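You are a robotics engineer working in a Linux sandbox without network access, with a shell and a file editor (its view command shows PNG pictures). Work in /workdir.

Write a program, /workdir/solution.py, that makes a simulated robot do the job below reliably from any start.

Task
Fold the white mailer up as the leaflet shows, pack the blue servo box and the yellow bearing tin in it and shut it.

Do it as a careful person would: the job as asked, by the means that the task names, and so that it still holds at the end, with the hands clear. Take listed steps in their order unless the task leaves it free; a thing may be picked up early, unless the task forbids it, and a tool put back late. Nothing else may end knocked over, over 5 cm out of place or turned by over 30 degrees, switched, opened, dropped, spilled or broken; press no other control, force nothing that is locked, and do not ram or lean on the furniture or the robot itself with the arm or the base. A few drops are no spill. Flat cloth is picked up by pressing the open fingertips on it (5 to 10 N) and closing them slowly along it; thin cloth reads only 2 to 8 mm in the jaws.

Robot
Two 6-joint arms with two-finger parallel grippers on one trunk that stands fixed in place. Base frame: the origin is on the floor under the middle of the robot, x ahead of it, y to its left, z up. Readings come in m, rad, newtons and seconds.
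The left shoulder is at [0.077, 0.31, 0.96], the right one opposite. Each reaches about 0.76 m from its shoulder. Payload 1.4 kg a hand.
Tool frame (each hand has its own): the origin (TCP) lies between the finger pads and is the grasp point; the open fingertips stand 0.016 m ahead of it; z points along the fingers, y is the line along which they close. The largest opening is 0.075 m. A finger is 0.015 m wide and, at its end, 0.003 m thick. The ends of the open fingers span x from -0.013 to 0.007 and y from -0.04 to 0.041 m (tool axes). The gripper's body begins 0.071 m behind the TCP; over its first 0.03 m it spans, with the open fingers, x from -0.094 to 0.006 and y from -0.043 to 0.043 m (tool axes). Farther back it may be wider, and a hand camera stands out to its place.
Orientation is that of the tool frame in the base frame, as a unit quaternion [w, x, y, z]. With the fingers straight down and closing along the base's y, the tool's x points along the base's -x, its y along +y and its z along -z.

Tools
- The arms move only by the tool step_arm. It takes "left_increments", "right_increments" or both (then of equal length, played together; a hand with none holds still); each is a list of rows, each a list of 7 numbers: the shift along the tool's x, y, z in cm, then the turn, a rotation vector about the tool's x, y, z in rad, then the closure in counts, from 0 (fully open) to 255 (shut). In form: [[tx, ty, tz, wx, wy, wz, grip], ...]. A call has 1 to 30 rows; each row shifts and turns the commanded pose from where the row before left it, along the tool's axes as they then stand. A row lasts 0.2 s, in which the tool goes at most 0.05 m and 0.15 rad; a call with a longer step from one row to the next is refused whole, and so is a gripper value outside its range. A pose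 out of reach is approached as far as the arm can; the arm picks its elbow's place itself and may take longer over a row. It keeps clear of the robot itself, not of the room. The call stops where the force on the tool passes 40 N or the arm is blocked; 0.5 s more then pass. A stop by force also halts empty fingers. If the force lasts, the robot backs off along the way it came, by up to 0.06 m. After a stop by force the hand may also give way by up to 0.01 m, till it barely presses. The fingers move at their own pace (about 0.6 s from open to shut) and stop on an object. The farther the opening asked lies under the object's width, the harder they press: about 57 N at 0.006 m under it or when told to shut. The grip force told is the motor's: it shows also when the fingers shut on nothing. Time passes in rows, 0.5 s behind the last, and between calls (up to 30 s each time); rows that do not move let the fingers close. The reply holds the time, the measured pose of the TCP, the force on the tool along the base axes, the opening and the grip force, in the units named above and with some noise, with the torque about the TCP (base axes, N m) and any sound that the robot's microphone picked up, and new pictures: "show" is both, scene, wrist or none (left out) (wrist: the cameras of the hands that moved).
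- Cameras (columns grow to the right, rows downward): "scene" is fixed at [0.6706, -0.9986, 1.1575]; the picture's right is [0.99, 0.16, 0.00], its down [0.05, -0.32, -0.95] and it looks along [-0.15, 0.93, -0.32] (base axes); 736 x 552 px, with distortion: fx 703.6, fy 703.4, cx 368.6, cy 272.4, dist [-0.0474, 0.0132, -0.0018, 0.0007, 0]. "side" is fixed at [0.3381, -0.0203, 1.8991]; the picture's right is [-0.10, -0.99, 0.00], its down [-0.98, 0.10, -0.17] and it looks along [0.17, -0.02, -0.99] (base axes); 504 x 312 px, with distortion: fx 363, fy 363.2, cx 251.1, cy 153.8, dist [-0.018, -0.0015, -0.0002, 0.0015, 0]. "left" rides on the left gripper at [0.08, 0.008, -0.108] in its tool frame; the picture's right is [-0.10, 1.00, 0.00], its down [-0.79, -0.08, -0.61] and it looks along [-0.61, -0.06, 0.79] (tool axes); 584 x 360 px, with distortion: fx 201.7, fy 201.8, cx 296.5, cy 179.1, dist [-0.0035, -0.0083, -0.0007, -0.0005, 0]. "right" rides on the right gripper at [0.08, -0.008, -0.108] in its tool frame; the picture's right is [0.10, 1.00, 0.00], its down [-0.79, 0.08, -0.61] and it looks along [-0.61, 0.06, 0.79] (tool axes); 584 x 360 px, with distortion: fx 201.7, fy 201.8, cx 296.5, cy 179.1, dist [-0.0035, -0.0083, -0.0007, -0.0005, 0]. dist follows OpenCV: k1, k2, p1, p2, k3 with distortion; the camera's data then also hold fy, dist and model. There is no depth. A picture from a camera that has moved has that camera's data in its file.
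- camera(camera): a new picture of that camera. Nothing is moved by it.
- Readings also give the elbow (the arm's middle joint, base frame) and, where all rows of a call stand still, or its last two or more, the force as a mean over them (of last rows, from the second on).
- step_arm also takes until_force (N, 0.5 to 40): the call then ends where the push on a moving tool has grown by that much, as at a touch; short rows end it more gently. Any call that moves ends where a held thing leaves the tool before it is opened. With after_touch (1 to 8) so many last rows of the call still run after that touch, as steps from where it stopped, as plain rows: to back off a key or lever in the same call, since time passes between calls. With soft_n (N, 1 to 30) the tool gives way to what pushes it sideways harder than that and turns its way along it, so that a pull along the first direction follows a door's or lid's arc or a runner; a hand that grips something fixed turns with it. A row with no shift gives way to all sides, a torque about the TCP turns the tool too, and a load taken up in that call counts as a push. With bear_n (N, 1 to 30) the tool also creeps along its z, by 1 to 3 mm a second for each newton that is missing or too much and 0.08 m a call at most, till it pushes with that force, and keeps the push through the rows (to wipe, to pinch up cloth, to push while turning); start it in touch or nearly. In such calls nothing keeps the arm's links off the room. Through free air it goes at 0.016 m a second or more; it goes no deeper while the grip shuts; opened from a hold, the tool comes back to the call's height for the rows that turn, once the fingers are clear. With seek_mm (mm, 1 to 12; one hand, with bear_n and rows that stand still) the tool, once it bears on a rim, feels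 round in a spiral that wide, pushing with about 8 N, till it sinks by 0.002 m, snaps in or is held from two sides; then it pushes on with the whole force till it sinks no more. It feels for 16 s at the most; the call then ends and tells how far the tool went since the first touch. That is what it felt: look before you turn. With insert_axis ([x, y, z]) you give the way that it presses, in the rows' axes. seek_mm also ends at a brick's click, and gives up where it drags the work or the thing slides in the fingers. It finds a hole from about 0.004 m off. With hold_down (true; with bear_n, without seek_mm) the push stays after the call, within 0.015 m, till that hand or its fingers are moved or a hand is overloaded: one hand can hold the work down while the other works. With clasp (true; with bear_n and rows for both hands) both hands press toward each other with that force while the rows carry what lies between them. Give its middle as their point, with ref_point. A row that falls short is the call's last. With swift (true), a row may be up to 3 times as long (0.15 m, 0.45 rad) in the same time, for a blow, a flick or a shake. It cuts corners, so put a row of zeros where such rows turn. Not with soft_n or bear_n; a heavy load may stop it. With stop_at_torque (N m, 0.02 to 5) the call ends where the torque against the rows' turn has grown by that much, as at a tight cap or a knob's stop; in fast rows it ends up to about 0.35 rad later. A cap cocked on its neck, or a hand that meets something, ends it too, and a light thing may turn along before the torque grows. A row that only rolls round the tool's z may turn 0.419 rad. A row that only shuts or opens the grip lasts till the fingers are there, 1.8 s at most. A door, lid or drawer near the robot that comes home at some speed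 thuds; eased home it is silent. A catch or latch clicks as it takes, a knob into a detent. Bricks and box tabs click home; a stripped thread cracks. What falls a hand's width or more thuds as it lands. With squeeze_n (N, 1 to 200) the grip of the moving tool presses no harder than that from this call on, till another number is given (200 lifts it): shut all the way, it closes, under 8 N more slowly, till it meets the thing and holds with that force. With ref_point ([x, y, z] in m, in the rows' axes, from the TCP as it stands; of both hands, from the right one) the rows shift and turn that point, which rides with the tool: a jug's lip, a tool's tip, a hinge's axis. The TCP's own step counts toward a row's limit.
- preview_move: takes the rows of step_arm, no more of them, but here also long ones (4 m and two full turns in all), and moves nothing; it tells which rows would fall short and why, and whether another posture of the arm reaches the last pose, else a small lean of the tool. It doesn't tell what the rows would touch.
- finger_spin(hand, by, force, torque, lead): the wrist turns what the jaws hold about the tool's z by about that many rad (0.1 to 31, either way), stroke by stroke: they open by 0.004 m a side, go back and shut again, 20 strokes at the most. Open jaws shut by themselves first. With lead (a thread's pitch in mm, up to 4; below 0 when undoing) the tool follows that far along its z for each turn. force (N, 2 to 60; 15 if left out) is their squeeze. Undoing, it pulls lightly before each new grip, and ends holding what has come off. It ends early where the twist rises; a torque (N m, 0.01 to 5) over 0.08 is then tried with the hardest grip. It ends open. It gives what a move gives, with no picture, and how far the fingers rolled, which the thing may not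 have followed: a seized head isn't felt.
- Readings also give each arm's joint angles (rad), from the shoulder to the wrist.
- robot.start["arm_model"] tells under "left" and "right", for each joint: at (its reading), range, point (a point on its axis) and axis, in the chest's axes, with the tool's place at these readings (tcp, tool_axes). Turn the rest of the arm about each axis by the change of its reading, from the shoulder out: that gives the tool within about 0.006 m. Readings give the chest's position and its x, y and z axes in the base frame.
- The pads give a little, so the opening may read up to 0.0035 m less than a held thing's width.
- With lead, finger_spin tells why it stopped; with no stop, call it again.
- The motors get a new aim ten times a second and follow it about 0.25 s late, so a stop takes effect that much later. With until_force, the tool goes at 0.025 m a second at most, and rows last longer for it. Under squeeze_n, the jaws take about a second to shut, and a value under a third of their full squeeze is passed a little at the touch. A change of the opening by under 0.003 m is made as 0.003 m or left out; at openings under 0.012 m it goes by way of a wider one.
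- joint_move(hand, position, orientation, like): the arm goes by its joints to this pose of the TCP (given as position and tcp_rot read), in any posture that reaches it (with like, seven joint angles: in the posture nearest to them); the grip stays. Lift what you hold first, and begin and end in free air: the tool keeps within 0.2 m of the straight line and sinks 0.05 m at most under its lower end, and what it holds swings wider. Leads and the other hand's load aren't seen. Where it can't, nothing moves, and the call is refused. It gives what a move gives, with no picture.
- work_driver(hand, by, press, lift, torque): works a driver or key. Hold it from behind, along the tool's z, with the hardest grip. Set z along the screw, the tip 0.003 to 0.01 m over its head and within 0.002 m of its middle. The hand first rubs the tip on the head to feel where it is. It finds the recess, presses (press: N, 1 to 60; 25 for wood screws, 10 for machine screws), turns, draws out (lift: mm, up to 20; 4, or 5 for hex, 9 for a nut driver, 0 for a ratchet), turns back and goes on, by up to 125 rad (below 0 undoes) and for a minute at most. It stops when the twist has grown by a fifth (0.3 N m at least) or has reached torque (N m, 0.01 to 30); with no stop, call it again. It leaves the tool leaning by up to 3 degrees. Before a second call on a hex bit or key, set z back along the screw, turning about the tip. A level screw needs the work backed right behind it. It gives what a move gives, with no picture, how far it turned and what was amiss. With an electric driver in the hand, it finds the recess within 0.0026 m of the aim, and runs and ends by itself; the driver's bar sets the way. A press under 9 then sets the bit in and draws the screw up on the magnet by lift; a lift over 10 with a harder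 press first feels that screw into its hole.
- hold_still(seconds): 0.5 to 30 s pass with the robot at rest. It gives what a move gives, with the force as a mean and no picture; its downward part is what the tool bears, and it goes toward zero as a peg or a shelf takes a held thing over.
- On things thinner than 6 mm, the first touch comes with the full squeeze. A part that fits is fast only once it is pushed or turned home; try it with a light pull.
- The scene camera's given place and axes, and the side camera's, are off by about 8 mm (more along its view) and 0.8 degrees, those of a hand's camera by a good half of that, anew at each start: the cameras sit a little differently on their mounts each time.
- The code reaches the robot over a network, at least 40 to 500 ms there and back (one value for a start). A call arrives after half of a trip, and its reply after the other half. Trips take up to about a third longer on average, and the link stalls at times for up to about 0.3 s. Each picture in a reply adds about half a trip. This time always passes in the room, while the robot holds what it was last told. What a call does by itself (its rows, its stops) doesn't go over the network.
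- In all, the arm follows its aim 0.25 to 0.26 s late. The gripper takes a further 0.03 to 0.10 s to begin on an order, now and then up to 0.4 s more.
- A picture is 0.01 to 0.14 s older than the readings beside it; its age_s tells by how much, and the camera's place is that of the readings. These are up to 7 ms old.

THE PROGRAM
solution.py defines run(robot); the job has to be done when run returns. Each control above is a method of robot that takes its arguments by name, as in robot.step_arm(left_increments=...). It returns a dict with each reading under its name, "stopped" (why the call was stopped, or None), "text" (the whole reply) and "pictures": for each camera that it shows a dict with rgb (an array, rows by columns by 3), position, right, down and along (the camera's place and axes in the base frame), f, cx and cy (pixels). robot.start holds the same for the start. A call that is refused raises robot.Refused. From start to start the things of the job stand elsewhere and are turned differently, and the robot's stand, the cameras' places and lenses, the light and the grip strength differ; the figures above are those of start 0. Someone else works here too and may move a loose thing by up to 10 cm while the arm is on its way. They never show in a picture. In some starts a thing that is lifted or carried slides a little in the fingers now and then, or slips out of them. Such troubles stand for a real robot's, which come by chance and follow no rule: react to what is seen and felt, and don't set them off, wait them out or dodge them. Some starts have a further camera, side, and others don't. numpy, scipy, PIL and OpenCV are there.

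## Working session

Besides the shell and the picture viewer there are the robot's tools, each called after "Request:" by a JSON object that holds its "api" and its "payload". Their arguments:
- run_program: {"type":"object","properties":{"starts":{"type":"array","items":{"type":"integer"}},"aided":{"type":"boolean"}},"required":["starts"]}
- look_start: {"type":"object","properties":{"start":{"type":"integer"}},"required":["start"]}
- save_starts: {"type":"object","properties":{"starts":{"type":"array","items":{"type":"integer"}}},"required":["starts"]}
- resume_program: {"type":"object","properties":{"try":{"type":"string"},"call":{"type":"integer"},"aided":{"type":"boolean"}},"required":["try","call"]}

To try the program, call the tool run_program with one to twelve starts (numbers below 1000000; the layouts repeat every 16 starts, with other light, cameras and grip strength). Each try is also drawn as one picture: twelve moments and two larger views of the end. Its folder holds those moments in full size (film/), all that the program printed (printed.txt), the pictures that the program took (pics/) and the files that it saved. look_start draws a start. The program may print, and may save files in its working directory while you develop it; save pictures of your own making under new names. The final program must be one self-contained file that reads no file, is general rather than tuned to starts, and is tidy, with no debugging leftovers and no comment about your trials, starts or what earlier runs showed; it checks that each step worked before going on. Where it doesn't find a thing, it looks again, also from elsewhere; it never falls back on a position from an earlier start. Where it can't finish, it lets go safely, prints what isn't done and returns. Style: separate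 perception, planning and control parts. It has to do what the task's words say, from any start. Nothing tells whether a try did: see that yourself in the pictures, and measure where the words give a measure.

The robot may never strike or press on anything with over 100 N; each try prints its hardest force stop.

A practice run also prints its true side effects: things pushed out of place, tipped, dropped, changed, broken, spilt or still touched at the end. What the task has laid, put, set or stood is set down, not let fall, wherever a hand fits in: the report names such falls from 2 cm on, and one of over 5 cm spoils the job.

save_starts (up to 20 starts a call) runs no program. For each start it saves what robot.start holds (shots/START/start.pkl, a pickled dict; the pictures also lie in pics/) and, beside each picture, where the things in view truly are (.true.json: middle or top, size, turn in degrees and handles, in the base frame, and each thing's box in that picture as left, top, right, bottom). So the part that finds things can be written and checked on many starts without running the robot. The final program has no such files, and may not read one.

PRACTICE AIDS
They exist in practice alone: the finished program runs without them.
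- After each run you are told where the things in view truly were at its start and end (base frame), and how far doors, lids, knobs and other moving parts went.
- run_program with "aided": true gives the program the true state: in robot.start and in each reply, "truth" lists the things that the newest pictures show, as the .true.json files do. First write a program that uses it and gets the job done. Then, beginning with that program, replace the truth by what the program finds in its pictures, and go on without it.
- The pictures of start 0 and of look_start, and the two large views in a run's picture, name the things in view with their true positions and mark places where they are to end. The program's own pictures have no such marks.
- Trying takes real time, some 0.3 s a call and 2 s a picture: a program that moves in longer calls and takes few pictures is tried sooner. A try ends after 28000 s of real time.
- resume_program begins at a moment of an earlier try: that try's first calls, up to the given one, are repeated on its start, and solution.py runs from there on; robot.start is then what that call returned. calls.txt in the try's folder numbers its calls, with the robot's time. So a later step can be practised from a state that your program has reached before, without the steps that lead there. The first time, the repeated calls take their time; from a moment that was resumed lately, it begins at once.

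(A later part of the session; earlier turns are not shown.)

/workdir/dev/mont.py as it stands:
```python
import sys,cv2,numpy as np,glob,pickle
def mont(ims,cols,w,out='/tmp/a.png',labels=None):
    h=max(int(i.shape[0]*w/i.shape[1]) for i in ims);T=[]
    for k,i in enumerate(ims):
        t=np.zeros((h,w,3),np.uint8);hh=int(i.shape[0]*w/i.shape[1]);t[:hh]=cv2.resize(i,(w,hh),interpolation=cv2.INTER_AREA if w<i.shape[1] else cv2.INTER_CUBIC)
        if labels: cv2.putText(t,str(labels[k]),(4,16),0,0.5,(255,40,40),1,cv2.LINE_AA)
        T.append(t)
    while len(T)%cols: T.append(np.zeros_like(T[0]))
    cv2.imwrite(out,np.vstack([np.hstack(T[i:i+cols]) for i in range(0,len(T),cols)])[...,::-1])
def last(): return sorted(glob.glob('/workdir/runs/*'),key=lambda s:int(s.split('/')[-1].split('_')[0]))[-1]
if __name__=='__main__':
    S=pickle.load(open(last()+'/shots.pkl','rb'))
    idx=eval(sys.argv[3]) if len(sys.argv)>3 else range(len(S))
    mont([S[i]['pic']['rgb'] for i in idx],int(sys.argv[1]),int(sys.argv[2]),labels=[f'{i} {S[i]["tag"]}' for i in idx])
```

```bash
cd /workdir; cat src/60_control.py; cat dev/harness.py; cat dev/mk dev/sm dev/seg dev/lg
```

```text
# ======================================================================================
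# Control
# ======================================================================================

SLIPPED = r"row (\d+).*left the tool"
BARELY_SHORT = r"out of reach.*?row (\d+).*short by 0\.0(0\d*)? m and 0\.0"


def read_pose(reply, hand):
    w, x, y, z = reply[f"{hand}_tcp_rot"]
    return pose(reply[f"{hand}_position"], Rotation.from_quat([x, y, z, w]).as_matrix())


class Hands:
    """Moves both hands in true poses, making up for the joints' errors and friction."""

    ROWS_PER_CALL = 30

    def __init__(self, robot):
        self.robot, self.reply = robot, robot.start
        self.cameras = list(robot.start["pictures"])
        self.arms, self.command, self.goal, self.aim, self.heading = {}, {}, {}, {}, {}
        for hand in HANDS:
            tool = read_pose(self.reply, hand)
            seat = inverse(tool) @ View(robot.start["pictures"][hand]).pose
            self.arms[hand] = ArmModel(hand, seat)
            self.command[hand] = tool
            self.goal[hand] = Way(tool, self.reply[f"{hand}_gripper_width"])
            self.aim[hand], self.heading[hand] = self.joints(hand), np.zeros(6)
        self.friction = {hand: JOINT_FRICTION.copy() for hand in HANDS}
        self.fixed, self.clicks = {}, 0

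    def joints(self, hand):
        return backward(hand, read_pose(self.reply, hand))

    def tool(self, hand):
        """Where the hand truly is."""
        q = self.joints(hand)
        flex = JOINT_FLEX * joint_load(hand, q, self.goal[hand].push, self.goal[hand].twist)
        return self.arms[hand].tool(q - flex, self.heading[hand])

    def lack(self, hand):
        """The way from the fingertips to their goal."""
        return apply(self.goal[hand].tool, TIP) - apply(self.tool(hand), TIP)

    def width(self, hand):
        return self.reply[f"{hand}_gripper_width"]

    def _take(self, reply):
        self.reply = reply
        self.clicks += sum(heard.count("click") for heard in re.findall(r"heard:.*", reply["text"]))

    def pause(self, seconds=0.5):
        self._take(self.robot.hold_still(seconds=seconds))

    def grips(self, hand, width, slack):
        """Whether the jaws, given time to shut, press on something about this wide."""
        if self.reply[f"{hand}_gripper_force"] < 8 or self.width(hand) > width + slack:
            self.pause(1.0)
        return abs(self.width(hand) - width) < slack and self.reply[f"{hand}_gripper_force"] > 3

    def recalibrated(self):
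        """Restate the hands' goals after their models have changed."""
        for hand in HANDS:
            self.goal[hand].tool = self.arms[hand].tool(self.aim[hand], self.heading[hand])

    def look(self, camera):
        view = View(self.robot.camera(camera=camera)["pictures"][camera])
        if camera in HANDS:
            view.pose = self.tool(camera) @ self.arms[camera].camera_in_tool()
        elif camera in self.fixed:
            view.pose = self.fixed[camera]
        view.shown = clear_of(view, [arm_parts(hand, self.tool(hand), self.width(hand)) for hand in HANDS])
        return view

    def _rows(self, hand, way):
        """The increments that take the command to one point of a way."""
        arm = self.arms[hand]
        q = arm.joints(way.tool, self.heading[hand])
        self.heading[hand] = np.clip(self.heading[hand] + (q - self.aim[hand]) / 0.002, -1, 1)
        self.aim[hand], self.goal[hand] = q, way
        lead = self.friction[hand] * self.heading[hand]
        lead += joint_load(hand, q, way.push, way.twist) * (1 / JOINT_STIFFNESS + JOINT_FLEX)
        return self._row_to(hand, q + lead)

    def _row_to(self, hand, q):
        target = forward(hand, np.clip(q, JOINT_LOW + 0.003, JOINT_HIGH - 0.003))
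        step = inverse(self.command[hand]) @ target
        shift, turn = step[:3, 3], rot_log(step[:3, :3])
        part = min(1, 0.048 / (np.linalg.norm(shift) + 1e-9), 0.145 / (np.linalg.norm(turn) + 1e-9))
        self.command[hand] = self.command[hand] @ nudge(part * np.concatenate([shift, turn]))
        closure = int(round(255 * np.clip(1 - self.goal[hand].opening / OPENING, 0, 1)))
        return [*map(float, 100 * part * shift), *map(float, part * turn), closure]

    def _send(self, rows, **options):
        self._take(self.robot.step_arm(**{f"{h}_increments": r for h, r in rows.items()}, **options))
        if self.reply["stopped"] or "out of reach" in self.reply["text"]:
            for hand in HANDS if self.reply["stopped"] else rows:
                self.command[hand] = read_pose(self.reply, hand)
                self._yield(hand)
            return False
        return True

    def _yield(self, hand):
        """Let the hand's next way begin where it is."""
        self.aim[hand], self.heading[hand] = self.joints(hand), np.zeros(6)
        self.goal[hand] = Way(self.tool(hand), self.goal[hand].opening)

    def move(self, ways, squeeze=None, carrying=False):
        """Take the hands along their ways together: {hand: a pose, a Way or a list of them}.

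        They go on after a pose that was all but reached and, unless they are carrying something,
        when card slips from between the fingers.
        """
        ways = {h: [w if isinstance(w, Way) else Way(w) for w in (v if isinstance(v, list) else [v])]
                for h, v in ways.items()}
        dense = self._fill_in(ways) if ways else {}
        for hand, way in dense.items():
            for point in way:
                wanted, point.tool = point.tool, self.arms[hand].within_reach(point.tool)
                if gap(wanted, point.tool)[1] > rad(14):
                    raise Hindered(f"the {hand} hand cannot reach its way")
        options = {"squeeze_n": squeeze} if squeeze else {}
        while left := len(next(iter(dense.values()), ())):
            checks = [k + 1 for way in dense.values() for k, point in enumerate(way) if point.slack]
            done, resting = min(left, self.ROWS_PER_CALL, *checks), dict(self.goal)
            rows = {hand: [self._rows(hand, point) for point in way[:done]] for hand, way in dense.items()}
            if not self._send(rows, **options):
                harmless = re.search(BARELY_SHORT, self.reply["text"]) or not carrying and re.search(SLIPPED, self.reply["text"])
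                if not harmless:
                    raise Hindered((self.reply["stopped"] or "a pose was out of reach").split(" (the readings")[0])
                done = int(harmless[1])
                dense = {hand: dense[hand] + dense[hand][-1:] if hand in dense else [resting[hand]] * (left + 1)
                         for hand in HANDS}
            for hand in rows:
                if np.linalg.norm(self.lack(hand)) > (self.goal[hand].slack or 0.035):
                    self._yield(hand)
                    raise Hindered(f"the {hand} hand was held back")
            dense, options = {hand: way[done:] for hand, way in dense.items()}, {}

    def settle(self, *hands):
        """Make up for what the fingertips still lack of their goals along the table."""
        self.move({hand: Way(pose(self.lack(hand) * [1, 1, 0]) @ self.goal[hand].tool, push=self.goal[hand].push, step=0.006, rest=1)
                   for hand in hands})

    def _fill_in(self, ways):
        """The ways with one point for each row."""
        dense = {hand: [self.goal[hand]] for hand in ways}
        for k in range(max(map(len, ways.values()))):
            legs = {h: (dense[h][-1], v[k] if k < len(v) else dense[h][-1]) for h, v in ways.items()}
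            paths = {hand: self._path(hand, *leg) for hand, leg in legs.items()}
            count = max(self._row_count(hand, paths[hand], *leg) for hand, leg in legs.items())
            rest = max(v[k].rest for v in ways.values() if k < len(v))
            for hand, (a, b) in legs.items():
                opening = a.opening if b.opening is None else b.opening
                dense[hand] += [Way(paths[hand](t), opening, a.push + t * (b.push - a.push),
                                    twist=a.twist + t * (b.twist - a.twist))
                                for t in [*(np.arange(1, count + 1) / count)] + [1] * rest]
                dense[hand][-1].slack = b.slack if b is not a else None
        return {hand: way[1:] for hand, way in dense.items()}

    def _path(self, hand, a, b):
        """The poses along a leg: straight where it is slow, else evenly by the joints but no lower."""
        if b.step < Way.FREE:
            return lambda t: blend(a.tool, b.tool, t)
        first, last = backward(hand, a.tool), backward(hand, b.tool)

        def between(t):
            tool, straight = forward(hand, first + t * (last - first)), blend(a.tool, b.tool, t)
            return pose(UP * max(straight[2, 3] - tool[2, 3], 0)) @ tool

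        return lambda t: b.tool if t == 1 else between(t)

    @staticmethod
    def _row_count(hand, path, a, b):
        tools = [path(t) for t in np.linspace(0, 1, 5)]
        shift, turn = 4 * np.max([gap(*pair) for pair in zip(tools, tools[1:])], 0)
        swing = np.abs(backward(hand, b.tool) - backward(hand, a.tool)).max()
        rows = max(shift / b.step, turn / min(0.125, 6 * b.step), swing / 0.125,
                   np.linalg.norm(b.push - a.push) / 6, np.linalg.norm(b.twist - a.twist) / 0.2)
        return max(1, int(np.ceil(rows - 1e-3)))


# development only
import pickle,glob,os,time,traceback,inspect
np.set_printoptions(precision=4,suppress=True,linewidth=170)
_LOG=open('log.txt','w');SHOTS=[];CFG=dict(truth=True,stop=None,verbose=False)
def note(*a): print(*a,file=_LOG,flush=True)
_print=print
def print(*a,**k):
    _print(*a,**k) if k else note(*a)
SHORT=lambda n:''.join(w[0] for w in n.replace('white mailer ','').split()).upper()
class Spy:
    def __init__(s,robot): s.r=robot;s.start=robot.start;s.n=0;s.Refused=robot.Refused;s.last=robot.start;s.truth={};s.tag='';s._tr(robot.start)
    def _tr(s,r):
        t=r.get('truth')
        if isinstance(t,dict): t=t['things']
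        s.fresh={x['name']:x for x in t or []};s.truth.update(s.fresh)
    def __getattr__(s,name):
        f=getattr(s.r,name)
        def g(**k):
            r=f(**k);s.n+=1;s._tr(r)
            if 'time_s' in r: s.last=r
            extra=[l for l in r['text'].split('\n') if l and not any(l.startswith(k) for k in('left_','right_','chest','time_s','left joints allow','right joints allow','taken','stops so far'))]
            if extra or r['stopped']: note('  #%d'%s.n,*[e.split('(the readings')[0] if 'reach' not in e else e for e in extra or [r['stopped']]])
            return r
        return g
def pic(v): return dict(rgb=v.rgb,shown=np.packbits(v.shown),position=v.pose[:3,3],right=v.pose[:3,0],down=v.pose[:3,1],along=v.pose[:3,2],f=v.focal[0],fy=v.focal[1],cx=v.centre[0],cy=v.centre[1],dist=v.distortion)
def keep(job,kind,views,**more):
    h=job.hands;sp=h.robot
    SHOTS.append(dict(kind=kind,tag=f'{sp.tag} #{sp.n}',pics=[(getattr(v,'name',''),pic(v)) for v in views],truth=dict(sp.truth),tools={k:h.tool(k) for k in HANDS},widths={k:h.width(k) for k in HANDS},W=getattr(h,'W',None),
        prior=job.mailer and (job.mailer.place,dict(job.mailer.angles)),held={k:v[0] for k,v in job.ways_off.items()},**more))
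_look=Hands.look
def _look2(self,camera):
    v=_look(self,camera);v.name=camera;return v
Hands.look=_look2
def true_frame(sp,n='white mailer'):
    m=sp.truth[n];return on_table(*m['centre'][:2],rad(m['yaw']))
def true_angles(sp): return {k:sp.truth['white mailer '+k]['now'] for k in CREASES if 'white mailer '+k in sp.truth}
def angles(sp,since={}):
    m=sp.truth.get('white mailer')
    if not m: return ''
    return ' '.join(f'{SHORT(n)}={v:.0f}' for n,v in true_angles(sp).items() if abs(v-since.get(n,0))>2.5 and not(since is _SEEN and _SEEN.update({n:v})))+f' @{m["centre"][0]*1000:.0f},{m["centre"][1]*1000:.0f},{m["yaw"]:.0f}'+(f' tilt {m["tilt"]}' if m.get('tilt') else '')
def where(hands,h,B,tip=TIP): return np.round(apply(inverse(B)@hands.tool(h),tip)*1000).astype(int)
_move=Hands.move;_SEEN={}
def _move2(self,ways,*a,**k):
    fr=[f.function for f in inspect.stack(0)[1:7] if f.function not in('move','<lambda>','achieve','bend','<dictcomp>','_move2')];sp=self.robot
    if fr[0] not in('look','release','hold','press'): sp.tag=fr[0] if fr[0]!='act' else fr[1]
    if fr[0] in CFG.get('fine',()) and len(ways)==1 and isinstance(next(iter(ways.values())),list) and len(next(iter(ways.values())))>1:
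        (h,w),=ways.items()
        for p in w:
            CFG['goal']=np.round(apply(inverse(self.W@true_frame(sp))@getattr(p,'tool',p),TIP)*1000).astype(int);_move2(self,{h:[p]},*a,**k)
            if CFG.get('pics'): keep(CFG['job'],'fine',[self.look(c) for c in CFG['pics']]);note('      >',len(SHOTS)-1,angles(sp,_SEEN).split('@')[0]) if 0 else 0
        return
    try: _move(self,ways,*a,**k)
    finally:
        if ways and CFG['verbose'] and hasattr(self,'W') and fr[0]!='look':
            note(f' {sp.n}',fr[0],*[f"{h[0]}{where(self,h,self.W@true_frame(sp))} w{self.width(h)*1000:.0f}/{self.reply[h+'_gripper_force']:.0f} F{np.linalg.norm(self.reply[h+'_contact_force']):.0f}" for h in (HANDS if CFG.get('both') else ways)],*([f"g{CFG.pop('goal')}"] if 'goal' in CFG else []),angles(sp,_SEEN))
Hands.move=_move2
class StubTable:
    def __init__(s,edge,far): s.edge,s.far=edge,far
    def room(s,p): p=np.asarray(p);return np.minimum(np.minimum(p[...,0]-s.edge,s.far-p[...,0]),np.minimum(.5-p[...,1],p[...,1]+.55))
LAY=[(.485,-.023,.35,.78),(.379,-.068,.24,.72),(.41,.05,.24,.72),(.394,-.128,.25,.72),(.366,-.091,.25,.72),(.458,-.053,.245,.72),(.469,-.124,.255,.72),(.298,.017,.13,.61),(.4,-.18,.21,.68),(.394,-.123,.22,.70),(.431,-.095,.28,.74),(.434,-.181,.245,.72),(.427,.054,.26,.72),(.317,-.038,.19,.66),(.395,-.116,.25,.72),(.341,-.129,.19,.66)]
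DevJob=Job
def tmailer(job):
    sp=job.hands.robot;t=sp.truth['white mailer'].get('tilt',0);t=t if t>2 else 0
    return Mailer(job.hands.W@true_frame(sp)@pose(mm(0,-56.5*(1-np.cos(rad(t))),0)),{**true_angles(sp),'tilt':t})
_track=track;_q=Fit.quality
def _q2(s): CFG['fit']=s;return _q(s)
Fit.quality=_q2
def track(views,before,aim,fixed=()):
    job=CFG['job'];sp=job.hands.robot;keep(job,'look',views,aim=dict(aim),fixed=list(fixed));t0=time.time()
    m=_track(views,before,aim,fixed);f=CFG['fit'];e=f.mailer();SHOTS[-1]['found']=(e.place,e.angles,f.quality())
    txt=f'LOOK {sp.n} [{len(SHOTS)-1}] q{f.quality():.2f} '+' '.join(f'{SHORT(n)}={v:.0f}' for n,v in e.angles.items() if abs(v-before.angles[n])>5)+f' @{e.place[0,3]*1000:.0f},{e.place[1,3]*1000:.0f},{deg(yaw_of(e.place)):.0f}'
    if sp.truth:
        t=tmailer(job);o=inverse(t.place)@e.place
        bad=' '.join(f'{SHORT(n)}:{t.angles[n]:.0f}>{v:.0f}' for n,v in e.angles.items() if abs(v-t.angles[n])>11)
        if abs(o[:2,3]).max()>.004 or abs(yaw_of(o))>rad(1.7): bad+=f' place{o[0,3]*1000:.0f},{o[1,3]*1000:.0f},{deg(yaw_of(o)):.1f}'
        txt+=' ERR '+bad if bad else ''
    note(txt+(f' {time.time()-t0:.0f}s' if time.time()-t0>40 else ''));return m
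_ft=find_thing
def find_thing(views,thing,mailer):
    job=CFG['job'];sp=job.hands.robot;keep(job,'thing',views,thing=thing.name);p=_ft(views,thing,mailer);txt=f'find {thing.name[0]} [{len(SHOTS)-1}] '
    if p is None: txt+='NONE'
    else:
        txt+=f'{p[0,3]*1000:.0f},{p[1,3]*1000:.0f}'
        if thing.name in sp.truth: o=inverse(job.hands.W@true_frame(sp,thing.name))@p;txt+=f' off {np.linalg.norm(o[:2,3])*1000:.0f}'
    note(txt);return p
_survey=survey
def survey(hands):
    r=_survey(hands);sp=hands.robot
    if sp.truth: hands.W=r[0]@inverse(true_frame(sp));note('world shift',np.round((r[0]-true_frame(sp))[:2,3]*1000,1),round(deg(yaw_of(hands.W)),1))
    keep(CFG['job'],'survey',r[1],place=r[0]);return r
class _P(pickle.Pickler):
    def persistent_id(s,o):
        if isinstance(o,Spy): return 'spy'
        if isinstance(o,type) and globals().get(o.__name__) is o and o.__module__==Job.__module__: return o.__name__
def dump(job):
    def enc(o):
        if isinstance(o,Spy): return None
        if isinstance(o,Thing): return ('thing',o.name)
        if type(o).__module__==Job.__module__: return ('obj',type(o).__name__,enc({k:v for k,v in o.__dict__.items() if k not in('reply','views')}))
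        if isinstance(o,dict): return {enc(k):enc(v) for k,v in o.items()}
        if isinstance(o,(list,tuple)): return type(o)(enc(v) for v in o)
        return o
    return enc(job)
def load(o):
    if isinstance(o,tuple) and len(o)==2 and isinstance(o[0],str) and o[0]=='thing': return [t for t in THINGS if t.name==o[1]][0]
    if isinstance(o,tuple) and len(o)==3 and isinstance(o[0],str) and o[0]=='obj':
        c=globals()[o[1]];x=c.__new__(c);x.__dict__.update(slack=None,twist=np.zeros(3)) if c is Way else 0;x.__dict__.update(load(o[2]));return x
    if isinstance(o,dict): return {load(k):load(v) for k,v in o.items()}
    if isinstance(o,(list,tuple)): return type(o)(load(v) for v in o)
    return o
def checkpoint(job,name):
    sp=job.hands.robot;r=job.hands.reply=sp.hold_still(seconds=0.5)
    pickle.dump(dict(job=dump(job),n=sp.n,truth=sp.truth,name=name,key=(r['time_s'],r['left_position'],r['right_position'])),open(f'ck_{name}.pkl','wb'));note(f'== {name} call {sp.n} t={r["time_s"]:.0f}')
def restore(sp):
    r=sp.start
    if r['time_s']==0: return DevJob(sp),None
    best=None
    for f in glob.glob('/workdir/runs/*/ck_*.pkl'):
        c=pickle.load(open(f,'rb'))
        if 'job' not in c: continue
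        k=c['key'];e=abs(k[0]-r['time_s'])*0.001+np.abs(np.r_[k[1],k[2]]-np.r_[r['left_position'],r['right_position']]).sum()-1e-14*os.path.getmtime(f)
        if best is None or e<best[0]: best=(e,c,f)
    e,c,f=best;note('resumed',f,round(e,4));job=load(c['job']);job.mailer=Mailer(job.mailer.place,job.mailer.angles);job.views=None;job.__dict__.setdefault('locked',{h for h in HANDS if job.stands(h)});job.hands.robot=sp;job.hands.reply=r;sp.n=c['n'];sp.truth={**c['truth'],**sp.truth};_SEEN.update(true_angles(sp))
    return job,c['name']
def main(sp):
    job,name=restore(sp);CFG['job']=job;steps=job.steps();names=[n for n,_ in steps]
    for n,f in steps[names.index(name)+1 if name else 0:]:
        f();checkpoint(job,n)
        if n==CFG['stop']: break
def run(robot):
    sp=Spy(robot);t=time.time()
    try: main(sp)
    except Exception as e: note(traceback.format_exc()[-(90 if isinstance(e,Unfinished) else 500):])
    finally:
        note('END',angles(sp),'calls',sp.n,'real',round(time.time()-t),'from',time.strftime('%H:%M:%S',time.gmtime(t)));pickle.dump(SHOTS,open('shots.pkl','wb'))
#!/bin/bash
# dev/mk [experiment.py] : build a development solution.py
cd /workdir; cat src/[0-9]*.py dev/harness.py $1 > solution.py; python3 -m py_compile solution.py
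#!/usr/bin/env python3
"dev/sm N : one-paragraph summary of the last N runs"
import sys,glob,re
ds=sorted(glob.glob('/workdir/runs/*'),key=lambda d:int(d.split('/')[-1].split('_')[0]));last=ds[-1].split('/')[-1].split('_')[0]
ds=[d for d in ds if d.split('/')[-1].split('_')[0]==(sys.argv[1] if len(sys.argv)>1 else last)]
for d in ds:
    L=open(d+'/log.txt').read().split('\n');out=[];looks=[]
    for l in L:
        l=re.sub(r'\s+',' ',l).strip()
        if l.startswith('LOOK'):
            looks.append(l.split()[2])
            if 'ERR' in l and len(sys.argv)>2: out.append('{'+l.split()[2]+l.split('ERR')[1]+'}')
        elif l.startswith('=='):
            out.append(f"{l.split()[1]}@{l.split()[3]}({len(looks)})");looks=[]
        elif l.startswith('While'): out.append('['+re.sub(r'stopped in row \d+ of \d+: |the force on the tool passed its limit at |the ','',l[6:])[:80]+']')
        elif l.startswith('END') or 'Unfinished:' in l or 'Error' in l or 'Hindered:' in l: out.append('\n   '+l[:190])
    print('##',d.split('/')[-1],' '.join(out))
#!/bin/bash
# dev/seg run from to [width] [grep -v]
echo "## $1"; sed 's/  */ /g;s/\[ /[/g;s/stopped in //;s/; the commanded pose is now the measured one//;s/approached as far as the arm can: //' /workdir/runs/$1/log.txt | awk -v a="== $2" -v b="== $3" 'index($0,b)==1{p=0} p&&/^(Traceback|in |  File| raise|<run|END)/{p=0} p; index($0,a)==1{p=1}' | grep -v -E "${5:-gather|^find}" | awk '{m=match($0,/ @[-0-9,]+/); if(m){t=substr($0,RSTART,RLENGTH); if(t==last) sub(/ @[-0-9,]+/,""); last=t} print}' | cut -c1-${4:-140}
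#!/bin/bash
# dev/lg [run] [from line] [width]: the log of the last run, compact
d=$(ls -d /workdir/runs/${1:-}* | sort -t/ -k4 -n | tail -1); tail -n +${2:-1} $d/log.txt | sed 's/  */ /g;s/\[ /[/g;s/stopped in //;s/; the commanded pose is now the measured one//;s/approached as far as the arm can: //' | grep -v -E "^ [0-9]+ gather" | awk '{m=match($0,/ @[-0-9,]+/); if(m){t=substr($0,RSTART,RLENGTH); if(t==last) sub(/ @[-0-9,]+/,""); last=t} print}' | cut -c1-${3:-150}
```

```bash
cd /workdir; cat src/45_tracking.py; cat src/30_mailer.py | head -150
```

```text
def mailer_samples(edge_step=7.0, face_step=0.016):
    """Points along the panels' outlines and all over their faces, on the flat blank.

    With each go its outward normal (zero on a face), its panel, the panel across (the same one
    unless it lies on a crease) and the length or area that it stands for.
    """
    rows = [(np.array([x, y, BOARD / 2]), np.zeros(3), panel_at(x, y), panel_at(x, y), face_step**2)
            for x in face_step * np.arange(-15, 16) for y in face_step * np.arange(-7, 18) if blank_mask(x, y)]
    for k, (*_, outline) in enumerate(PANELS.values()):
        for a, b in zip(np.array(outline), np.roll(outline, -1, 0)):
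            length = np.linalg.norm(b - a)
            count, normal = max(round(length / edge_step), 1), unit([b[1] - a[1], a[0] - b[0], 0])
            for t in (np.arange(count) + 0.5) / count:
                point = mm(*(a + t * (b - a)), 0) + UP * BOARD / 2
                across = panel_at(*(point + 0.0015 * normal)[:2])
                joined = across >= 0 and (PARENTS[across] == k or PARENTS[k] == across)
                rows.append((point, normal, k, across if joined else k, length / count / 1000))
    return (np.array(column) for column in zip(*rows))


SAMPLES, OUTWARD, OWN, ACROSS, EXTENT = mailer_samples()
ON_EDGE = OUTWARD.any(1)
SPANS = np.where(ON_EDGE[:, None], np.cross(UP, OUTWARD), UP) * EXTENT[:, None]
DIRECTIONS = 24


def edge_maps(image, faint, clear):
    """For each direction a picture of the sharp steps up that way, from 0 at faint ones to 1 at clear ones."""
    dx, dy = (cv2.Sobel(image, cv2.CV_32F, *order, scale=1 / 8) for order in ((1, 0), (0, 1)))
    slope = np.hypot(dx, dy) + 1e-9
    v, u = np.indices(image.shape, np.float32)
    beside = np.maximum(*(cv2.remap(slope, u + s * dx / slope, v + s * dy / slope, cv2.INTER_LINEAR) for s in (1, -1)))
    v, u = np.nonzero((slope > beside) & (slope > faint))
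    off = wrap(np.arctan2(dy[v, u], dx[v, u])[:, None] - 2 * np.pi * np.arange(DIRECTIONS) / DIRECTIONS)
    maps = np.zeros((*image.shape, DIRECTIONS), np.float32)
    maps[v, u] = np.minimum((slope[v, u, None] - faint) / (clear - faint), 1) * np.exp(-(off / 0.3)**2)
    return maps


def visible_parts(poses, eye):
    """The mailer as seen from a point.

    Returns the middles and spans of short pieces of its edges, and whether their contrast may
    go either way;
    and the middles and solid angles of patches of those faces that look paler than the table.
    """
    R, t = poses[:, :3, :3], poses[:, :3, 3]
    eyes = np.einsum("kji,kj->ki", R, eye - t) - UP * BOARD / 2
    inner = eyes[:, 2] > 0
    pale = inner | (R[:, 2, 2] < -0.3)
    flatness = (R[:, :, 2] @ R[:, :, 2].T)[OWN, ACROSS]
    corner = (inner[OWN] == inner[ACROSS]) & (OWN > ACROSS) & (flatness < 0.75)
    use = np.flatnonzero(np.where(ON_EDGE, (OWN == ACROSS) | ~inner[OWN] & inner[ACROSS] | corner, pale[OWN]))
    own, across, face = OWN[use], ACROSS[use], np.where(inner[OWN[use]], 1, -1)[:, None]
    local = SAMPLES[use] + BOARD / 2 * face * (UP - np.minimum(1 - flatness[use, None], 1) * OUTWARD[use])
    points = np.einsum("nij,nj->ni", R[own], local) + t[own]
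    spans = np.einsum("nij,nj->ni", R[own], SPANS[use]) * face
    rays = (points - eye) @ R
    depth = -eyes[:, 2:] / (rays[..., 2] + 1e-12)
    hit = panel_at(eyes[:, :1] + depth * rays[..., 0], eyes[:, 1:2] + depth * rays[..., 1]) == np.arange(len(R))[:, None]
    hit[own, np.arange(len(use))] = hit[across, np.arange(len(use))] = False
    nearest = np.where(hit & (depth > 0), depth, np.inf).min(0)
    edge, patch = (nearest > 1) & ON_EDGE[use], (nearest > 1) & ~ON_EDGE[use]
    back = eye - points[patch]
    return ((points[edge], spans[edge], (np.isfinite(nearest) | corner[use] | ~pale[own])[edge]),
            (points[patch], (spans[patch] * back).sum(1) / np.linalg.norm(back, axis=1)**3))


def block(xs, ys, zs):
    return np.array([mm(x, y, z) for x in xs for y in ys for z in zs])


def arm_parts(hand, tool, opening):
    """The corners of the convex parts of an arm: the dark ones of its hand, and its pale links."""
    finger = np.vstack([block((-6, 6), (0, 4), [16]), block((-26, 6), (0, 9), [-9]), block((-94, 6), (0, 25), [-55])])
    dark = [(finger + [0, opening / 2, 0]) * [1, side, 1] for side in (1, -1)]
    dark += [block((-94, 8), (-48, 48), (-54, -84)), block((-74, -14), (-30, 30), (-84, -200)),
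             block((-15, 72), (-10, 10), (-106, -122)), block((72, 105), (-20, 20), (-96, -129))]
    _, (_, shoulder, elbow, wrist, centre, _), axes = arm_chain(hand, backward(hand, tool))
    links = [np.vstack([end + block(*[(-28, 28)] * 3) for end in ends]) for ends in (
        (shoulder, elbow), (elbow, wrist), (wrist, centre), (centre, centre - 0.075 * SIDE[hand] * axes[4]))]
    return [apply(tool, part) for part in dark] + links[2:], links[:2]


def covered(view, parts, margin):
    """Where in a picture convex parts lie, with a margin in pixels."""
    mask = np.zeros(view.grey.shape, np.uint8)
    for part in parts:
        if (apply(inverse(view.pose), part)[:, 2] > 0.01).all():
            cv2.fillConvexPoly(mask, cv2.convexHull(np.round(view.project(part)).astype(np.int32)), 1)
    return cv2.dilate(mask, np.ones((2 * margin + 1,) * 2, np.uint8))


def clear_of(view, arms):
    """Where a picture shows something other than these arms."""
    dark, pale = (sum(parts, []) for parts in zip(*arms))
    hand = opened(covered(view, dark, 8) & (view.grey < 0.55 * np.percentile(view.grey, 85)), 3)
    hidden = cv2.dilate(hand, np.ones((5, 5), np.uint8)) | covered(view, pale, 2) | covered(view, dark, 0)
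    return np.pad(1 - hidden[2:-2, 2:-2], 2)


def wood_level(view, shown):
    """How pale the table looks."""
    pixels = view.project(np.array([(x, y, TABLE_Z) for x in np.arange(0.33, 0.6, 0.015) for y in np.arange(-0.33, 0.33, 0.015)]))
    pale = sample(view.paleness, pixels[sample(shown, pixels, 0) > 0])
    return np.percentile(pale, 30) if len(pale) else -1


class Evidence:
    """How well one picture bears out a state of the mailer."""

    def __init__(self, view):
        things = np.max([colour_of(view, thing) for thing in THINGS], 0)
        self.view, shown = view, view.shown & (1 - cv2.dilate(things, np.ones((5, 5), np.uint8)))
        bright = edge_maps(view.blue, 0.012, 0.07)
        edges = 0.6 * edge_maps(view.paleness, 0.005, 0.025) + 0.6 * bright + 0.4 * np.roll(bright, DIRECTIONS // 2, 2)
        edges *= shown[..., None]
        usual = cv2.blur(edges, (19, 19))
        fine, coarse = cv2.GaussianBlur(edges, (7, 7), 1.4), cv2.blur(cv2.blur(edges, (5, 5)), (7, 7))
        self.edges = [(shown[..., None] * (np.minimum(gain * (near - usual), most) - 0.14)).astype(np.float16)
                      for near, gain, most in ((fine, 3.7, 0.9), (coarse, 8, 0.55))]
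        self.wood = cv2.blur(shown * np.clip((wood_level(view, shown) + 0.1 - view.paleness) / 0.06, 0, 1), (5, 5))

    def _cells(self, points, shifts):
        pixels = np.clip(self.view.project(points + shifts[:, None]) + 0.5, 0, self.view.size - 1).astype(int)
        return pixels[..., 1], pixels[..., 0]

    def weigh(self, poses, coarse, shifts):
        """The evidence for each shift of the panels; and that on each piece of their outer edges."""
        edges, faces = visible_parts(poses, self.view.pose[:3, 3])
        points, spans, either_way = (v[::2 if len(shifts) > 100 else 1] for v in edges)
        patches, solid_angles = (v[::2 if len(shifts) > 100 else 1] for v in faces)
        du, dv = np.subtract(*self.view.project(np.stack([points + spans / 2, points - spans / 2]))).T
        k = np.round(np.arctan2(-du, dv) * DIRECTIONS / (2 * np.pi)).astype(int)
        v, u = self._cells(points, shifts)
        ahead, reverse = (self.edges[coarse][v, u, (k + turn) % DIRECTIONS].astype(np.float32) for turn in (0, DIRECTIONS // 2))
        pro = np.where(either_way, 0.5 * (ahead + reverse), ahead) @ np.minimum(np.hypot(du, dv), 6)
        contra = self.wood[self._cells(patches, shifts)] @ np.minimum(solid_angles * self.view.focal[0]**2, 200)
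        return pro - 0.04 * contra, ahead[0, ~either_way & (ahead[0] != 0)]


def weigh(evidence, mailer, coarse=False, shifts=np.zeros((1, 3))):
    """The evidence of all pictures for each shift of a mailer; and its mean along the outer edges."""
    poses = np.array(list(mailer.poses().values()))
    scores, outer = zip(*(picture.weigh(poses, coarse, shifts) for picture in evidence))
    return sum(scores), np.concatenate(outer).sum() / (sum(map(len, outer)) + 30)


# A state is the shift (mm) and turn (degrees) from a guess's place, and the angles.
STATE = ["x", "y", "yaw", *Mailer(None).angles]
RANGES = {"tilt": (0, 85), "front wall": (0, 135), "back wall": (0, 140), "lid": (-15, 95), "tuck flap": (-10, 110),
          "front ear": (-50, 130), "back ear": (-50, 130), "lid wing": (-20, 175),
          "outer wall": (0, 95), "wall top": (0, 90), "inner wall": (0, 100)}
LOW, HIGH = np.array([RANGES.get(re.sub("^left |^right ", "", name), (-np.inf, np.inf)) for name in STATE]).T
JOINT_MOVES = [{"y": 1, "back wall": 0.5}, {"y": 1, "back wall": 0.5, "front wall": -1}, {"back wall": 1, "tilt": 1},
               {"back wall": 1, "lid": -1.5}, {"lid": 1, "tuck flap": -2},
               *[{f"{hand} outer wall": 1, f"{hand} {crease}": -1} for hand in HANDS for crease in SIDE_CREASES[1:]]]
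MOVES = np.array([[move.get(name, 0) for name in STATE]
                  for move in [*({name: 0.3 if name == "yaw" else 1} for name in STATE), *JOINT_MOVES]])


class Fit:
    """The state of the mailer near a guess that the pictures bear out best.

    Each angle may lie about its spread off the guess, and stays if that is zero.
    """

    def __init__(self, evidence, guess, spreads):
        self.evidence, self.place = evidence, guess.place
        self.guess = self.state = np.array([guess.angles.get(name, 0) for name in STATE])
        self.spreads = np.array([spreads.get(name, 10) for name in STATE])

    def mailer(self, state=None):
        x, y, yaw, *angles = self.state if state is None else state
        return Mailer(self.place @ pose(mm(x, y, 0), rot_z(rad(yaw))), dict(zip(STATE[3:], angles)))

    def score(self, coarse, state=None):
        off = ((self.state if state is None else state) - self.guess) / np.maximum(self.spreads, 1)
        return weigh(self.evidence, self.mailer(state), coarse)[0][0] - 12 * np.log1p(off[3:]**2).sum()

    def quality(self):
        return weigh(self.evidence, self.mailer())[1]

    def slide(self, shifts, turns):
        """Take the best place on a grid of shifts (mm) and turns (degrees)."""
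        shifts, mailer = np.array([mm(x, y, 0) for x in shifts for y in shifts]), self.mailer()
        turned = [Mailer(self.place @ pose(R=rot_z(rad(turn))), mailer.angles) for turn in turns]
        scores = np.array([weigh(self.evidence, mailer, True, shifts)[0] for mailer in turned])
        turn, shift = np.unravel_index(scores.argmax(), scores.shape)
        self.place = pose(shifts[shift]) @ turned[turn].place

    def scan(self, coarse, offsets, moves, least_spread=1):
        """Take the best state along one move after the other."""
        for move in moves:
            if self.spreads[move != 0].min() >= least_spread:
                tries = self.state + offsets[:, None] * move
                tries = tries[((tries >= np.minimum(LOW, self.state)) & (tries <= np.maximum(HIGH, self.state))).all(1)]
                self.state = max(tries, key=lambda state: self.score(coarse, state))

    def search(self, shifts, turns):
        self.slide(shifts, turns)
        self.scan(True, spaced(120, 5), MOVES[~MOVES[:, :3].any(1)], least_spread=7)
        self.slide(spaced(12, 3), spaced(3, 1.5))
        self.scan(True, spaced(30, 6), MOVES[~MOVES[:, :3].any(1)])
        for coarse, reach, step in ((True, 9, 3), (False, 8, 2), (False, 2, 1), (False, 0.7, 0.7)):
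            self.scan(coarse, spaced(reach, step), MOVES)
        return self


def track(views, before, aim, fixed=()):
    """The mailer as it is now, or None. It was as before, and an action may have brought some angles to an aim."""
    evidence, after = [Evidence(view) for view in views], before.folded(aim)
    spreads = {name: 0 if name in fixed else 4 + abs(after.angles[name] - angle) / 2 for name, angle in before.angles.items()}
    for hand in HANDS:
        # The wall's top is too narrow to tell its two creases apart.
        top, inner = f"{hand} wall top", f"{hand} inner wall"
        if top not in aim or inner not in aim:
            spreads[inner if top in aim else top] = 0
    guesses, fits = [before, after] if max(spreads.values()) > 9 else [after], []
    for shifts, turns in ((spaced(36, 4), spaced(9, 3)), (spaced(130, 6.5), spaced(180, 5))):
        fits += [Fit(evidence, guess, spreads).search(shifts, turns) for guess in guesses]
        fit = max(fits, key=lambda fit: fit.score(True) + fit.score(False))
        if fit.quality() > 0.19:
            break
    return fit.mailer() if fit.quality() > 0.12 else None
# ======================================================================================
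# The mailer: its die line in mm, from the middle of the floor, x right, y toward the lid
# ======================================================================================

BOARD = 0.003


def mirrored(outline):
    return [(-x, y) for x, y in outline[::-1]]


def both_halves(half):
    return list(half) + mirrored(half)


def flipped(outline):
    return [(x, -y) for x, y in outline[::-1]]


EAR = [(95, 60.3), (144.7, 60.3), (147.9, 63.5), (147.9, 98.7), (124, 112.3), (95, 114.6)]
WING = [(87.3, 118.7), (101, 122), (112.2, 130.3), (124.7, 143.9), (137.8, 165.2),
        (137.8, 202.2), (87.3, 219.6)]
TUCK = [(83.4, 225.3), (83.4, 258.5), (80.8, 267.5), (73.3, 275.2), (63.5, 277.8)]
NOTCH = [(0, -106), (7.5, -108.5), (11.5, -116.8)]

# name: (parent, a point on the crease, the crease's direction, outline anticlockwise)
PANELS = {
    "floor": (None, None, None, both_halves([(98.3, -56.5), (98.3, 56.5)])),
    "front wall": ("floor", (0, -56.5), (-1, 0),
                   mirrored(NOTCH[1:]) + NOTCH + [(95, -116.8), (95, -56.5), (-95, -56.5),
                                                  (-95, -116.8)]),
    "back wall": ("floor", (0, 56.5), (1, 0), both_halves([(95, 56.5), (95, 115.5)])),
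    "lid": ("back wall", (0, 115.5), (1, 0), both_halves([(87.3, 115.5), (87.3, 225.3)])),
    "tuck flap": ("lid", (0, 225.3), (1, 0), both_halves(TUCK)),
}
for _hand, _s in SIDE.items():
    for _name, _parent, _crease, _outline in (
        ("front ear", "front wall", 95, flipped(EAR)),
        ("back ear", "back wall", 95, EAR),
        ("lid wing", "lid", 87.3, WING),
        ("outer wall", "floor", 98.3, [(98.3, -58.3), (157.3, -58.3), (157.3, 58.3), (98.3, 58.3)]),
        ("wall top", f"{_hand} outer wall", 157.3,
         [(157.3, -54.4), (164.2, -54.4), (164.2, 54.4), (157.3, 54.4)]),
        ("inner wall", f"{_hand} wall top", 164.2,
         [(164.2, -54.4), (222.8, -51.6), (222.8, 51.6), (164.2, 54.4)]),
    ):
        PANELS[f"{_hand} {_name}"] = (_parent, (_s * _crease, 0), (0, -_s),
                                      _outline if _s > 0 else mirrored(_outline))
CREASES = [name for name in PANELS if name != "floor"]
SIDE_CREASES = ("outer wall", "wall top", "inner wall")
LOCKED = {"outer wall": 90, "wall top": 83, "inner wall": 98, "front ear": 90, "back ear": 90,
          "front wall": 89, "back wall": 89}


def panel_poses(angles):
    """For each panel the transform from the flat blank to its place at these angles (degrees)."""
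    poses = {"floor": np.eye(4)}
    for name in CREASES:
        parent, point, direction, _ = PANELS[name]
        hinge = np.append(mm(*point), BOARD / 2)
        R = rot_exp(np.append(direction, 0) * rad(angles.get(name, 0.0)))
        poses[name] = poses[parent] @ pose(hinge - R @ hinge, R)
    return poses


PARENTS = [list(PANELS).index(parent) if parent else -1 for parent, *_ in PANELS.values()]
PANEL_MAP = np.full((1200, 1200), -1, np.int8)
for _k, (*_, _outline) in enumerate(PANELS.values()):
    cv2.fillPoly(PANEL_MAP, [np.round(np.array(_outline) * 2 + 600).astype(np.int32)], _k)


def panel_at(x, y):
    """The number of the panel at these places (m) of the flat blank, or -1."""
    return PANEL_MAP[tuple((np.clip(v, -0.299, 0.299) * 2000 + 600.5).astype(int) for v in (y, x))]


def blank_mask(x, y):
    return panel_at(x, y) >= 0


def blank_rim(step=4.0):
    """Points on the outer rim of the flat blank's upper face, and their outward normals."""
    points, normals = [], []
    for *_, outline in PANELS.values():
        for a, b in zip(np.array(outline), np.roll(outline, -1, 0)):
            length = np.linalg.norm(b - a)
            count = int(length / step) if length > 9 else 0
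            for t in (np.arange(count) + 0.5) / max(count, 1):
                points.append((a + t * (b - a)) / 1000)
                normals.append([(b[1] - a[1]) / length, (a[0] - b[0]) / length])
    points, normals = np.array(points), np.array(normals)
    outside = ~blank_mask(*(points + 0.005 * normals).T)
    at_tab = (abs(points[:, 0]) > 0.22) & (abs(abs(points[:, 1]) - 0.03) < 0.014)
    keep = outside & ~at_tab
    return (np.column_stack([points[keep], np.full(keep.sum(), BOARD)]),
            np.column_stack([normals[keep], np.zeros(keep.sum())]))


def crease_frame(name, angles):
    """A frame on a crease, in its parent's under side: x along it, y out over the unfolded flap."""
    parent, point, direction, _ = PANELS[name]
    frame = pose(mm(*point, 0), rot_z(np.arctan2(direction[1], direction[0])))
    return panel_poses(angles)[parent] @ frame


class Mailer:
    """The mailer's place on the table, and each crease's angle in degrees."""

    def __init__(self, place, angles=None):
        self.place = place
        self.angles = {**dict.fromkeys([*CREASES, "tilt"], 0.0), **(angles or {})}

    def poses(self):
        """The panels' poses in the room. The tilt is backward, about the back wall's foot."""
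        foot = pose(mm(0, 56.5, 0))
        floor = self.place @ foot @ pose(R=rot_x(-rad(self.angles["tilt"]))) @ inverse(foot)
        return {name: floor @ T for name, T in panel_poses(self.angles).items()}

    def between(self, a, b):
        """The corners of those panels whose planes part two points."""
        return [apply(T, [mm(*corner, 1.5) for corner in PANELS[name][3]]) for name, T in self.poses().items()
                if apply(inverse(T), [a, b + 0.01 * UP])[:, 2].prod() < 0]

    def folded(self, angles):
        return Mailer(self.place, {**self.angles, **angles})


class Thing:
    """A thing to pack.

    Its colour is a channel that it reflects, one that it swallows, and their least contrast. A white
    label runs along one side of its top. Turns (degrees) leave it alike for the jaws, grip (mm) is
    where along it they take it, and slot (mm) is its place in the mailer.
    """

    def __init__(self, name, size, colour, label, turns, grip, slot):
        self.name, self.size, self.colour, self.label = name, size, colour, label
        self.turns, self.grip, self.slot = turns, grip, slot
        self.round = len(turns) > 4


THINGS = (Thing("blue servo box", mm(75, 46, 20), (2, 0, 0.6), 0.016, (0, 180), -9, (-33, 3)),
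          Thing("yellow bearing tin", mm(49, 49, 16), (1, 2, 0.4), 0, range(0, 360, 15), 0, (32, -6)))
```

```bash
cd /workdir/dev; ./seg 117_start19 pack END 170 | head -40; for s in 17 20 21 24; do ./seg 117_start$s pack END 150; done; ls /workdir/runs/117_start19 /workdir/runs/117_start19/film; cat shots.py
```

```text
## 117_start19
 342 hold l[-62 59 122] w2/50 F3 LLW=3 @381,15,-86
 345 crease_tuck r[176 40 199] w30/0 F5 TF=36 @382,15,-86
LOOK 349 [39] q0.27 TF=36 @393,6,-88
 351 hold r[50 77 118] w0/11 F2 RLW=14 @373,18,-88
 353 hold l[-37 90 122] w0/39 F5 BW=91 LLW=14 RLW=10 @353,8,-79
 354 release r[179 63 136] w18/0 F2 @322,10,-94
LOOK 358 [40] q0.26 RLW=44 @332,2,-96 ERR RLW:10>44
 359 hold l[-54 82 124] w0/38 F2 @305,6,-86
 361 hold r[47 98 118] w0/0 F2 @285,19,-96
 363 hold l[-35 97 124] w0/0 F4 @279,18,-93
 364 release r[177 90 139] w21/0 F2 @267,17,-100
LOOK 368 [41] q0.20 FW=73 LLW=172 RLW=141 @292,10,-103 ERR FW:90>73 LLW:14>172 RLW:10>141 place-1,16,-0.9
 370 close r[56 60 132] w34/0 F1 L=3 @266,17,-101 tilt 6
 371 release l[-199 79 143] w12/0 F5 @260,18,-96 tilt 6
 #372 right hand out of reach, row 29 (row 29: the arm would meet the robot's body; short by 0.004 m and 0.052 rad) heard: thud, thud, thud
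 #373 right hand out of reach, row 1 (row 1: the arm would meet the robot's body; short by 0.011 m and 0.14 rad)
 373 close r[42 33 82] w34/0 F2 @211,12,-93 tilt 115
While shutting the lid: a pose was out of reach.
 374 back_off l[-248 138 227] w20/0 F3 tilt 115
 375 back_off r[99 10 146] w54/0 F1 @211,11,-93 tilt 115
LOOK 380 [42] q-0.05 L=17 TF=90 LLW=34 @135,150,-114 ERR FW:90>73 L:2>17 TF:36>90 LLW:14>34 RLW:10>141 T:115>0 place-136,-16,-19.6
 381 other_pictures l[-132 114 160] w0/0 F2 r[99 96 161] w0/4 F1 @211,11,-93 tilt 115
LOOK 386 [43] q-0.08 L=14 TF=-9 LLW=33 @162,127,-93 ERR FW:90>75 L:2>14 TF:36>-9 LLW:14>33 RLW:10>141 T:115>1 place-115,13,2.0 42s
 387 other_pictures l[-395 1 207] w0/0 F1 r[404 60 207] w0/2 F2 @211,11,-93 tilt 115
LOOK 392 [44] q-0.08 L=88 TF=89 LLW=100 @115,151,-103 ERR FW:90>73 L:2>88 TF:36>89 LLW:14>100 RLW:10>141 T:115>0 place-135,-36,-8.2
 393 other_pictures l[-338 198 226] w0/0 F5 r[322 250 226] w0/3 F3 @211,11,-93 tilt 115
LOOK 398 [45] q-0.03 L=15 TF=98 LLW=93 @152,125,-103 ERR FW:90>73 L:2>15 TF:36>98 LLW:14>93 RLW:10>140 T:115>0 place-112,4,-8.2
se Unfinished("finding the mailer again")
## 117_start17
 301 hold l[-63 57 119] w2/58 F3 LLW=3 @409,5,-88
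 304 crease_tuck r[180 38 198] w30/0 F6 TF=36 @408,5,-89
LOOK 308 [34] q0.32 TF=39 @408,-2,-90
 310 hold r[50 55 111] w8/14 F1 BW=90 RLW=172 @405,5,-89
 312 hold l[-50 54 117] w8/23 F1 LLW=172 @408,4,-91
 313 release r[187 -36 136] w15/0 F4 RLW=103 @412,1,-87
LOOK 317 [35] q0.32 LLW=174 RLW=106 @411,-6,-89
 319 close r[51 43 153] w36/4 F8 TF=116 @414,1,-88
 320 release l[-191 -29 139] w24/0 F2 L=3 LLW=108 @413,1,-88
 #321 row 2 (right hand): the held thing left the tool
 324 close r[103 -61 126] w55/0 F2 L=91 TF=88 LLW=103 @419,0,-87
LOOK 329 [36] q0.41 L=87 TF=108 LLW=93 @417,-8,-88 ERR TF:88>108
== shut call 330 t=1136
## 117_start20
 358 hold l[-62 57 120] w2/56 F1 LLW=3 @400,-14,-88
 361 crease_tuck r[180 36 203] w30/0 F3 BW=90 TF=36 @401,-15,-88
LOOK 365 [42] q0.28 TF=33 @398,-10,-88
 367 hold r[48 55 118] w8/36 F3 RLW=172 @399,-15,-88
 369 hold l[-48 54 118] w8/28 F2 LLW=172 @403,-16,-90
 370 release r[189 -30 139] w20/0 F5 RLW=103 @405,-18,-88
LOOK 374 [43] q0.29 LLW=175 RLW=104 @402,-12,-87
 376 close r[52 45 158] w35/1 F6 TF=111 @406,-18,-88
 377 release l[-190 -25 139] w22/0 F1 LLW=104
 #378 row 19 (right hand): the held thing left the tool
 380 close r[101 -57 132] w55/0 F2 L=91 TF=88 @408,-17,-87
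LOOK 385 [44] q0.41 L=91 TF=91 LLW=106 @404,-11,-86
== shut call 386 t=1338
## 117_start21
 313 hold l[-64 59 117] w2/50 F2 LLW=2 @399,-6,-88
 316 crease_tuck r[180 40 203] w30/0 F4 TF=36 @400,-6,-89
LOOK 320 [35] q0.27 TF=78 @395,-0,-88 ERR TF:36>78
 322 hold r[46 55 119] w8/18 F2 RLW=172 @398,-5,-89
 324 hold l[-50 55 117] w8/27 F2 LLW=172
 325 release r[187 -29 140] w18/0 F6 RLW=103 @400,-7,-87
LOOK 329 [36] q0.23 LLW=152 RLW=111 @394,-2,-86 ERR TF:36>79 LLW:172>152
 331 close r[50 43 160] w35/2 F5 TF=110 @401,-7,-87
 332 release l[-191 -29 138] w21/0 F2 LLW=104
 #333 row 25 (right hand): the held thing left the tool
 335 close r[102 -59 131] w55/0 F2 BW=91 L=91 TF=88 @405,-5,-87
LOOK 340 [37] q0.44 L=89 TF=106 LLW=87 @400,0,-86 ERR TF:88>106 LLW:103>87
== shut call 341 t=1171
## 117_start24
 283 hold l[-63 58 119] w2/60 F2 LLW=3 @409,3,-89
 286 crease_tuck r[179 37 202] w30/0 F5 TF=36 @410,2,-89
LOOK 290 [31] q0.30 TF=34 @405,8,-88
 292 hold r[49 54 117] w8/39 F2 RLW=172 @408,4,-89
 294 hold l[-46 56 117] w9/30 F1 LLW=172 @410,5,-90
 295 release r[188 -34 138] w18/0 F5 RLW=103 @413,2,-87
LOOK 299 [32] q0.33 LLW=175 RLW=99 @409,9,-86
 301 close r[49 44 158] w35/1 F6 TF=109 @414,2,-87
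 302 release l[-192 -24 139] w21/0 F5 L=3 LLW=104
 #303 row 22 (right hand): the held thing left the tool
 305 close r[101 -58 132] w55/0 F1 BW=91 L=91 TF=88 @417,4,-86
LOOK 310 [33] q0.45 L=88 TF=108 LLW=132 @413,10,-86 ERR TF:88>108 LLW:103>132
== shut call 311 t=1150
/workdir/runs/117_start19:
calls.txt
ck_ears.pkl
ck_left.pkl
ck_pack.pkl
ck_prepare.pkl
ck_right.pkl
ck_score.pkl
ck_sides.pkl
ck_survey.pkl
ck_tip.pkl
ck_walls.pkl
film
film.png
log.txt
pics
printed.txt
shots.pkl
solution.py

/workdir/runs/117_start19/film:
00_0s.png
01_67s.png
02_137s.png
03_256s.png
04_500s.png
05_626s.png
06_818s.png
07_1039s.png
08_1181s.png
09_1260s.png
10_1388s.png
11_1460s.png
"""python3 dev/shots.py run cols width 'expr over S giving (shot,pic) pairs' [crop]"""
import sys,pickle,glob
from mont import *
r=last() if sys.argv[1]=='-' else glob.glob(f'/workdir/runs/{sys.argv[1]}*')[0]
S=pickle.load(open(r+'/shots.pkl','rb'));sel=eval(sys.argv[4]);crop=eval(sys.argv[5]) if len(sys.argv)>5 else np.s_[:,:]
mont([S[i]['pics'][j][1]['rgb'][crop] for i,j in sel],int(sys.argv[2]),int(sys.argv[3]),labels=[f'{i} {S[i]["tag"]}' for i,j in sel])
```

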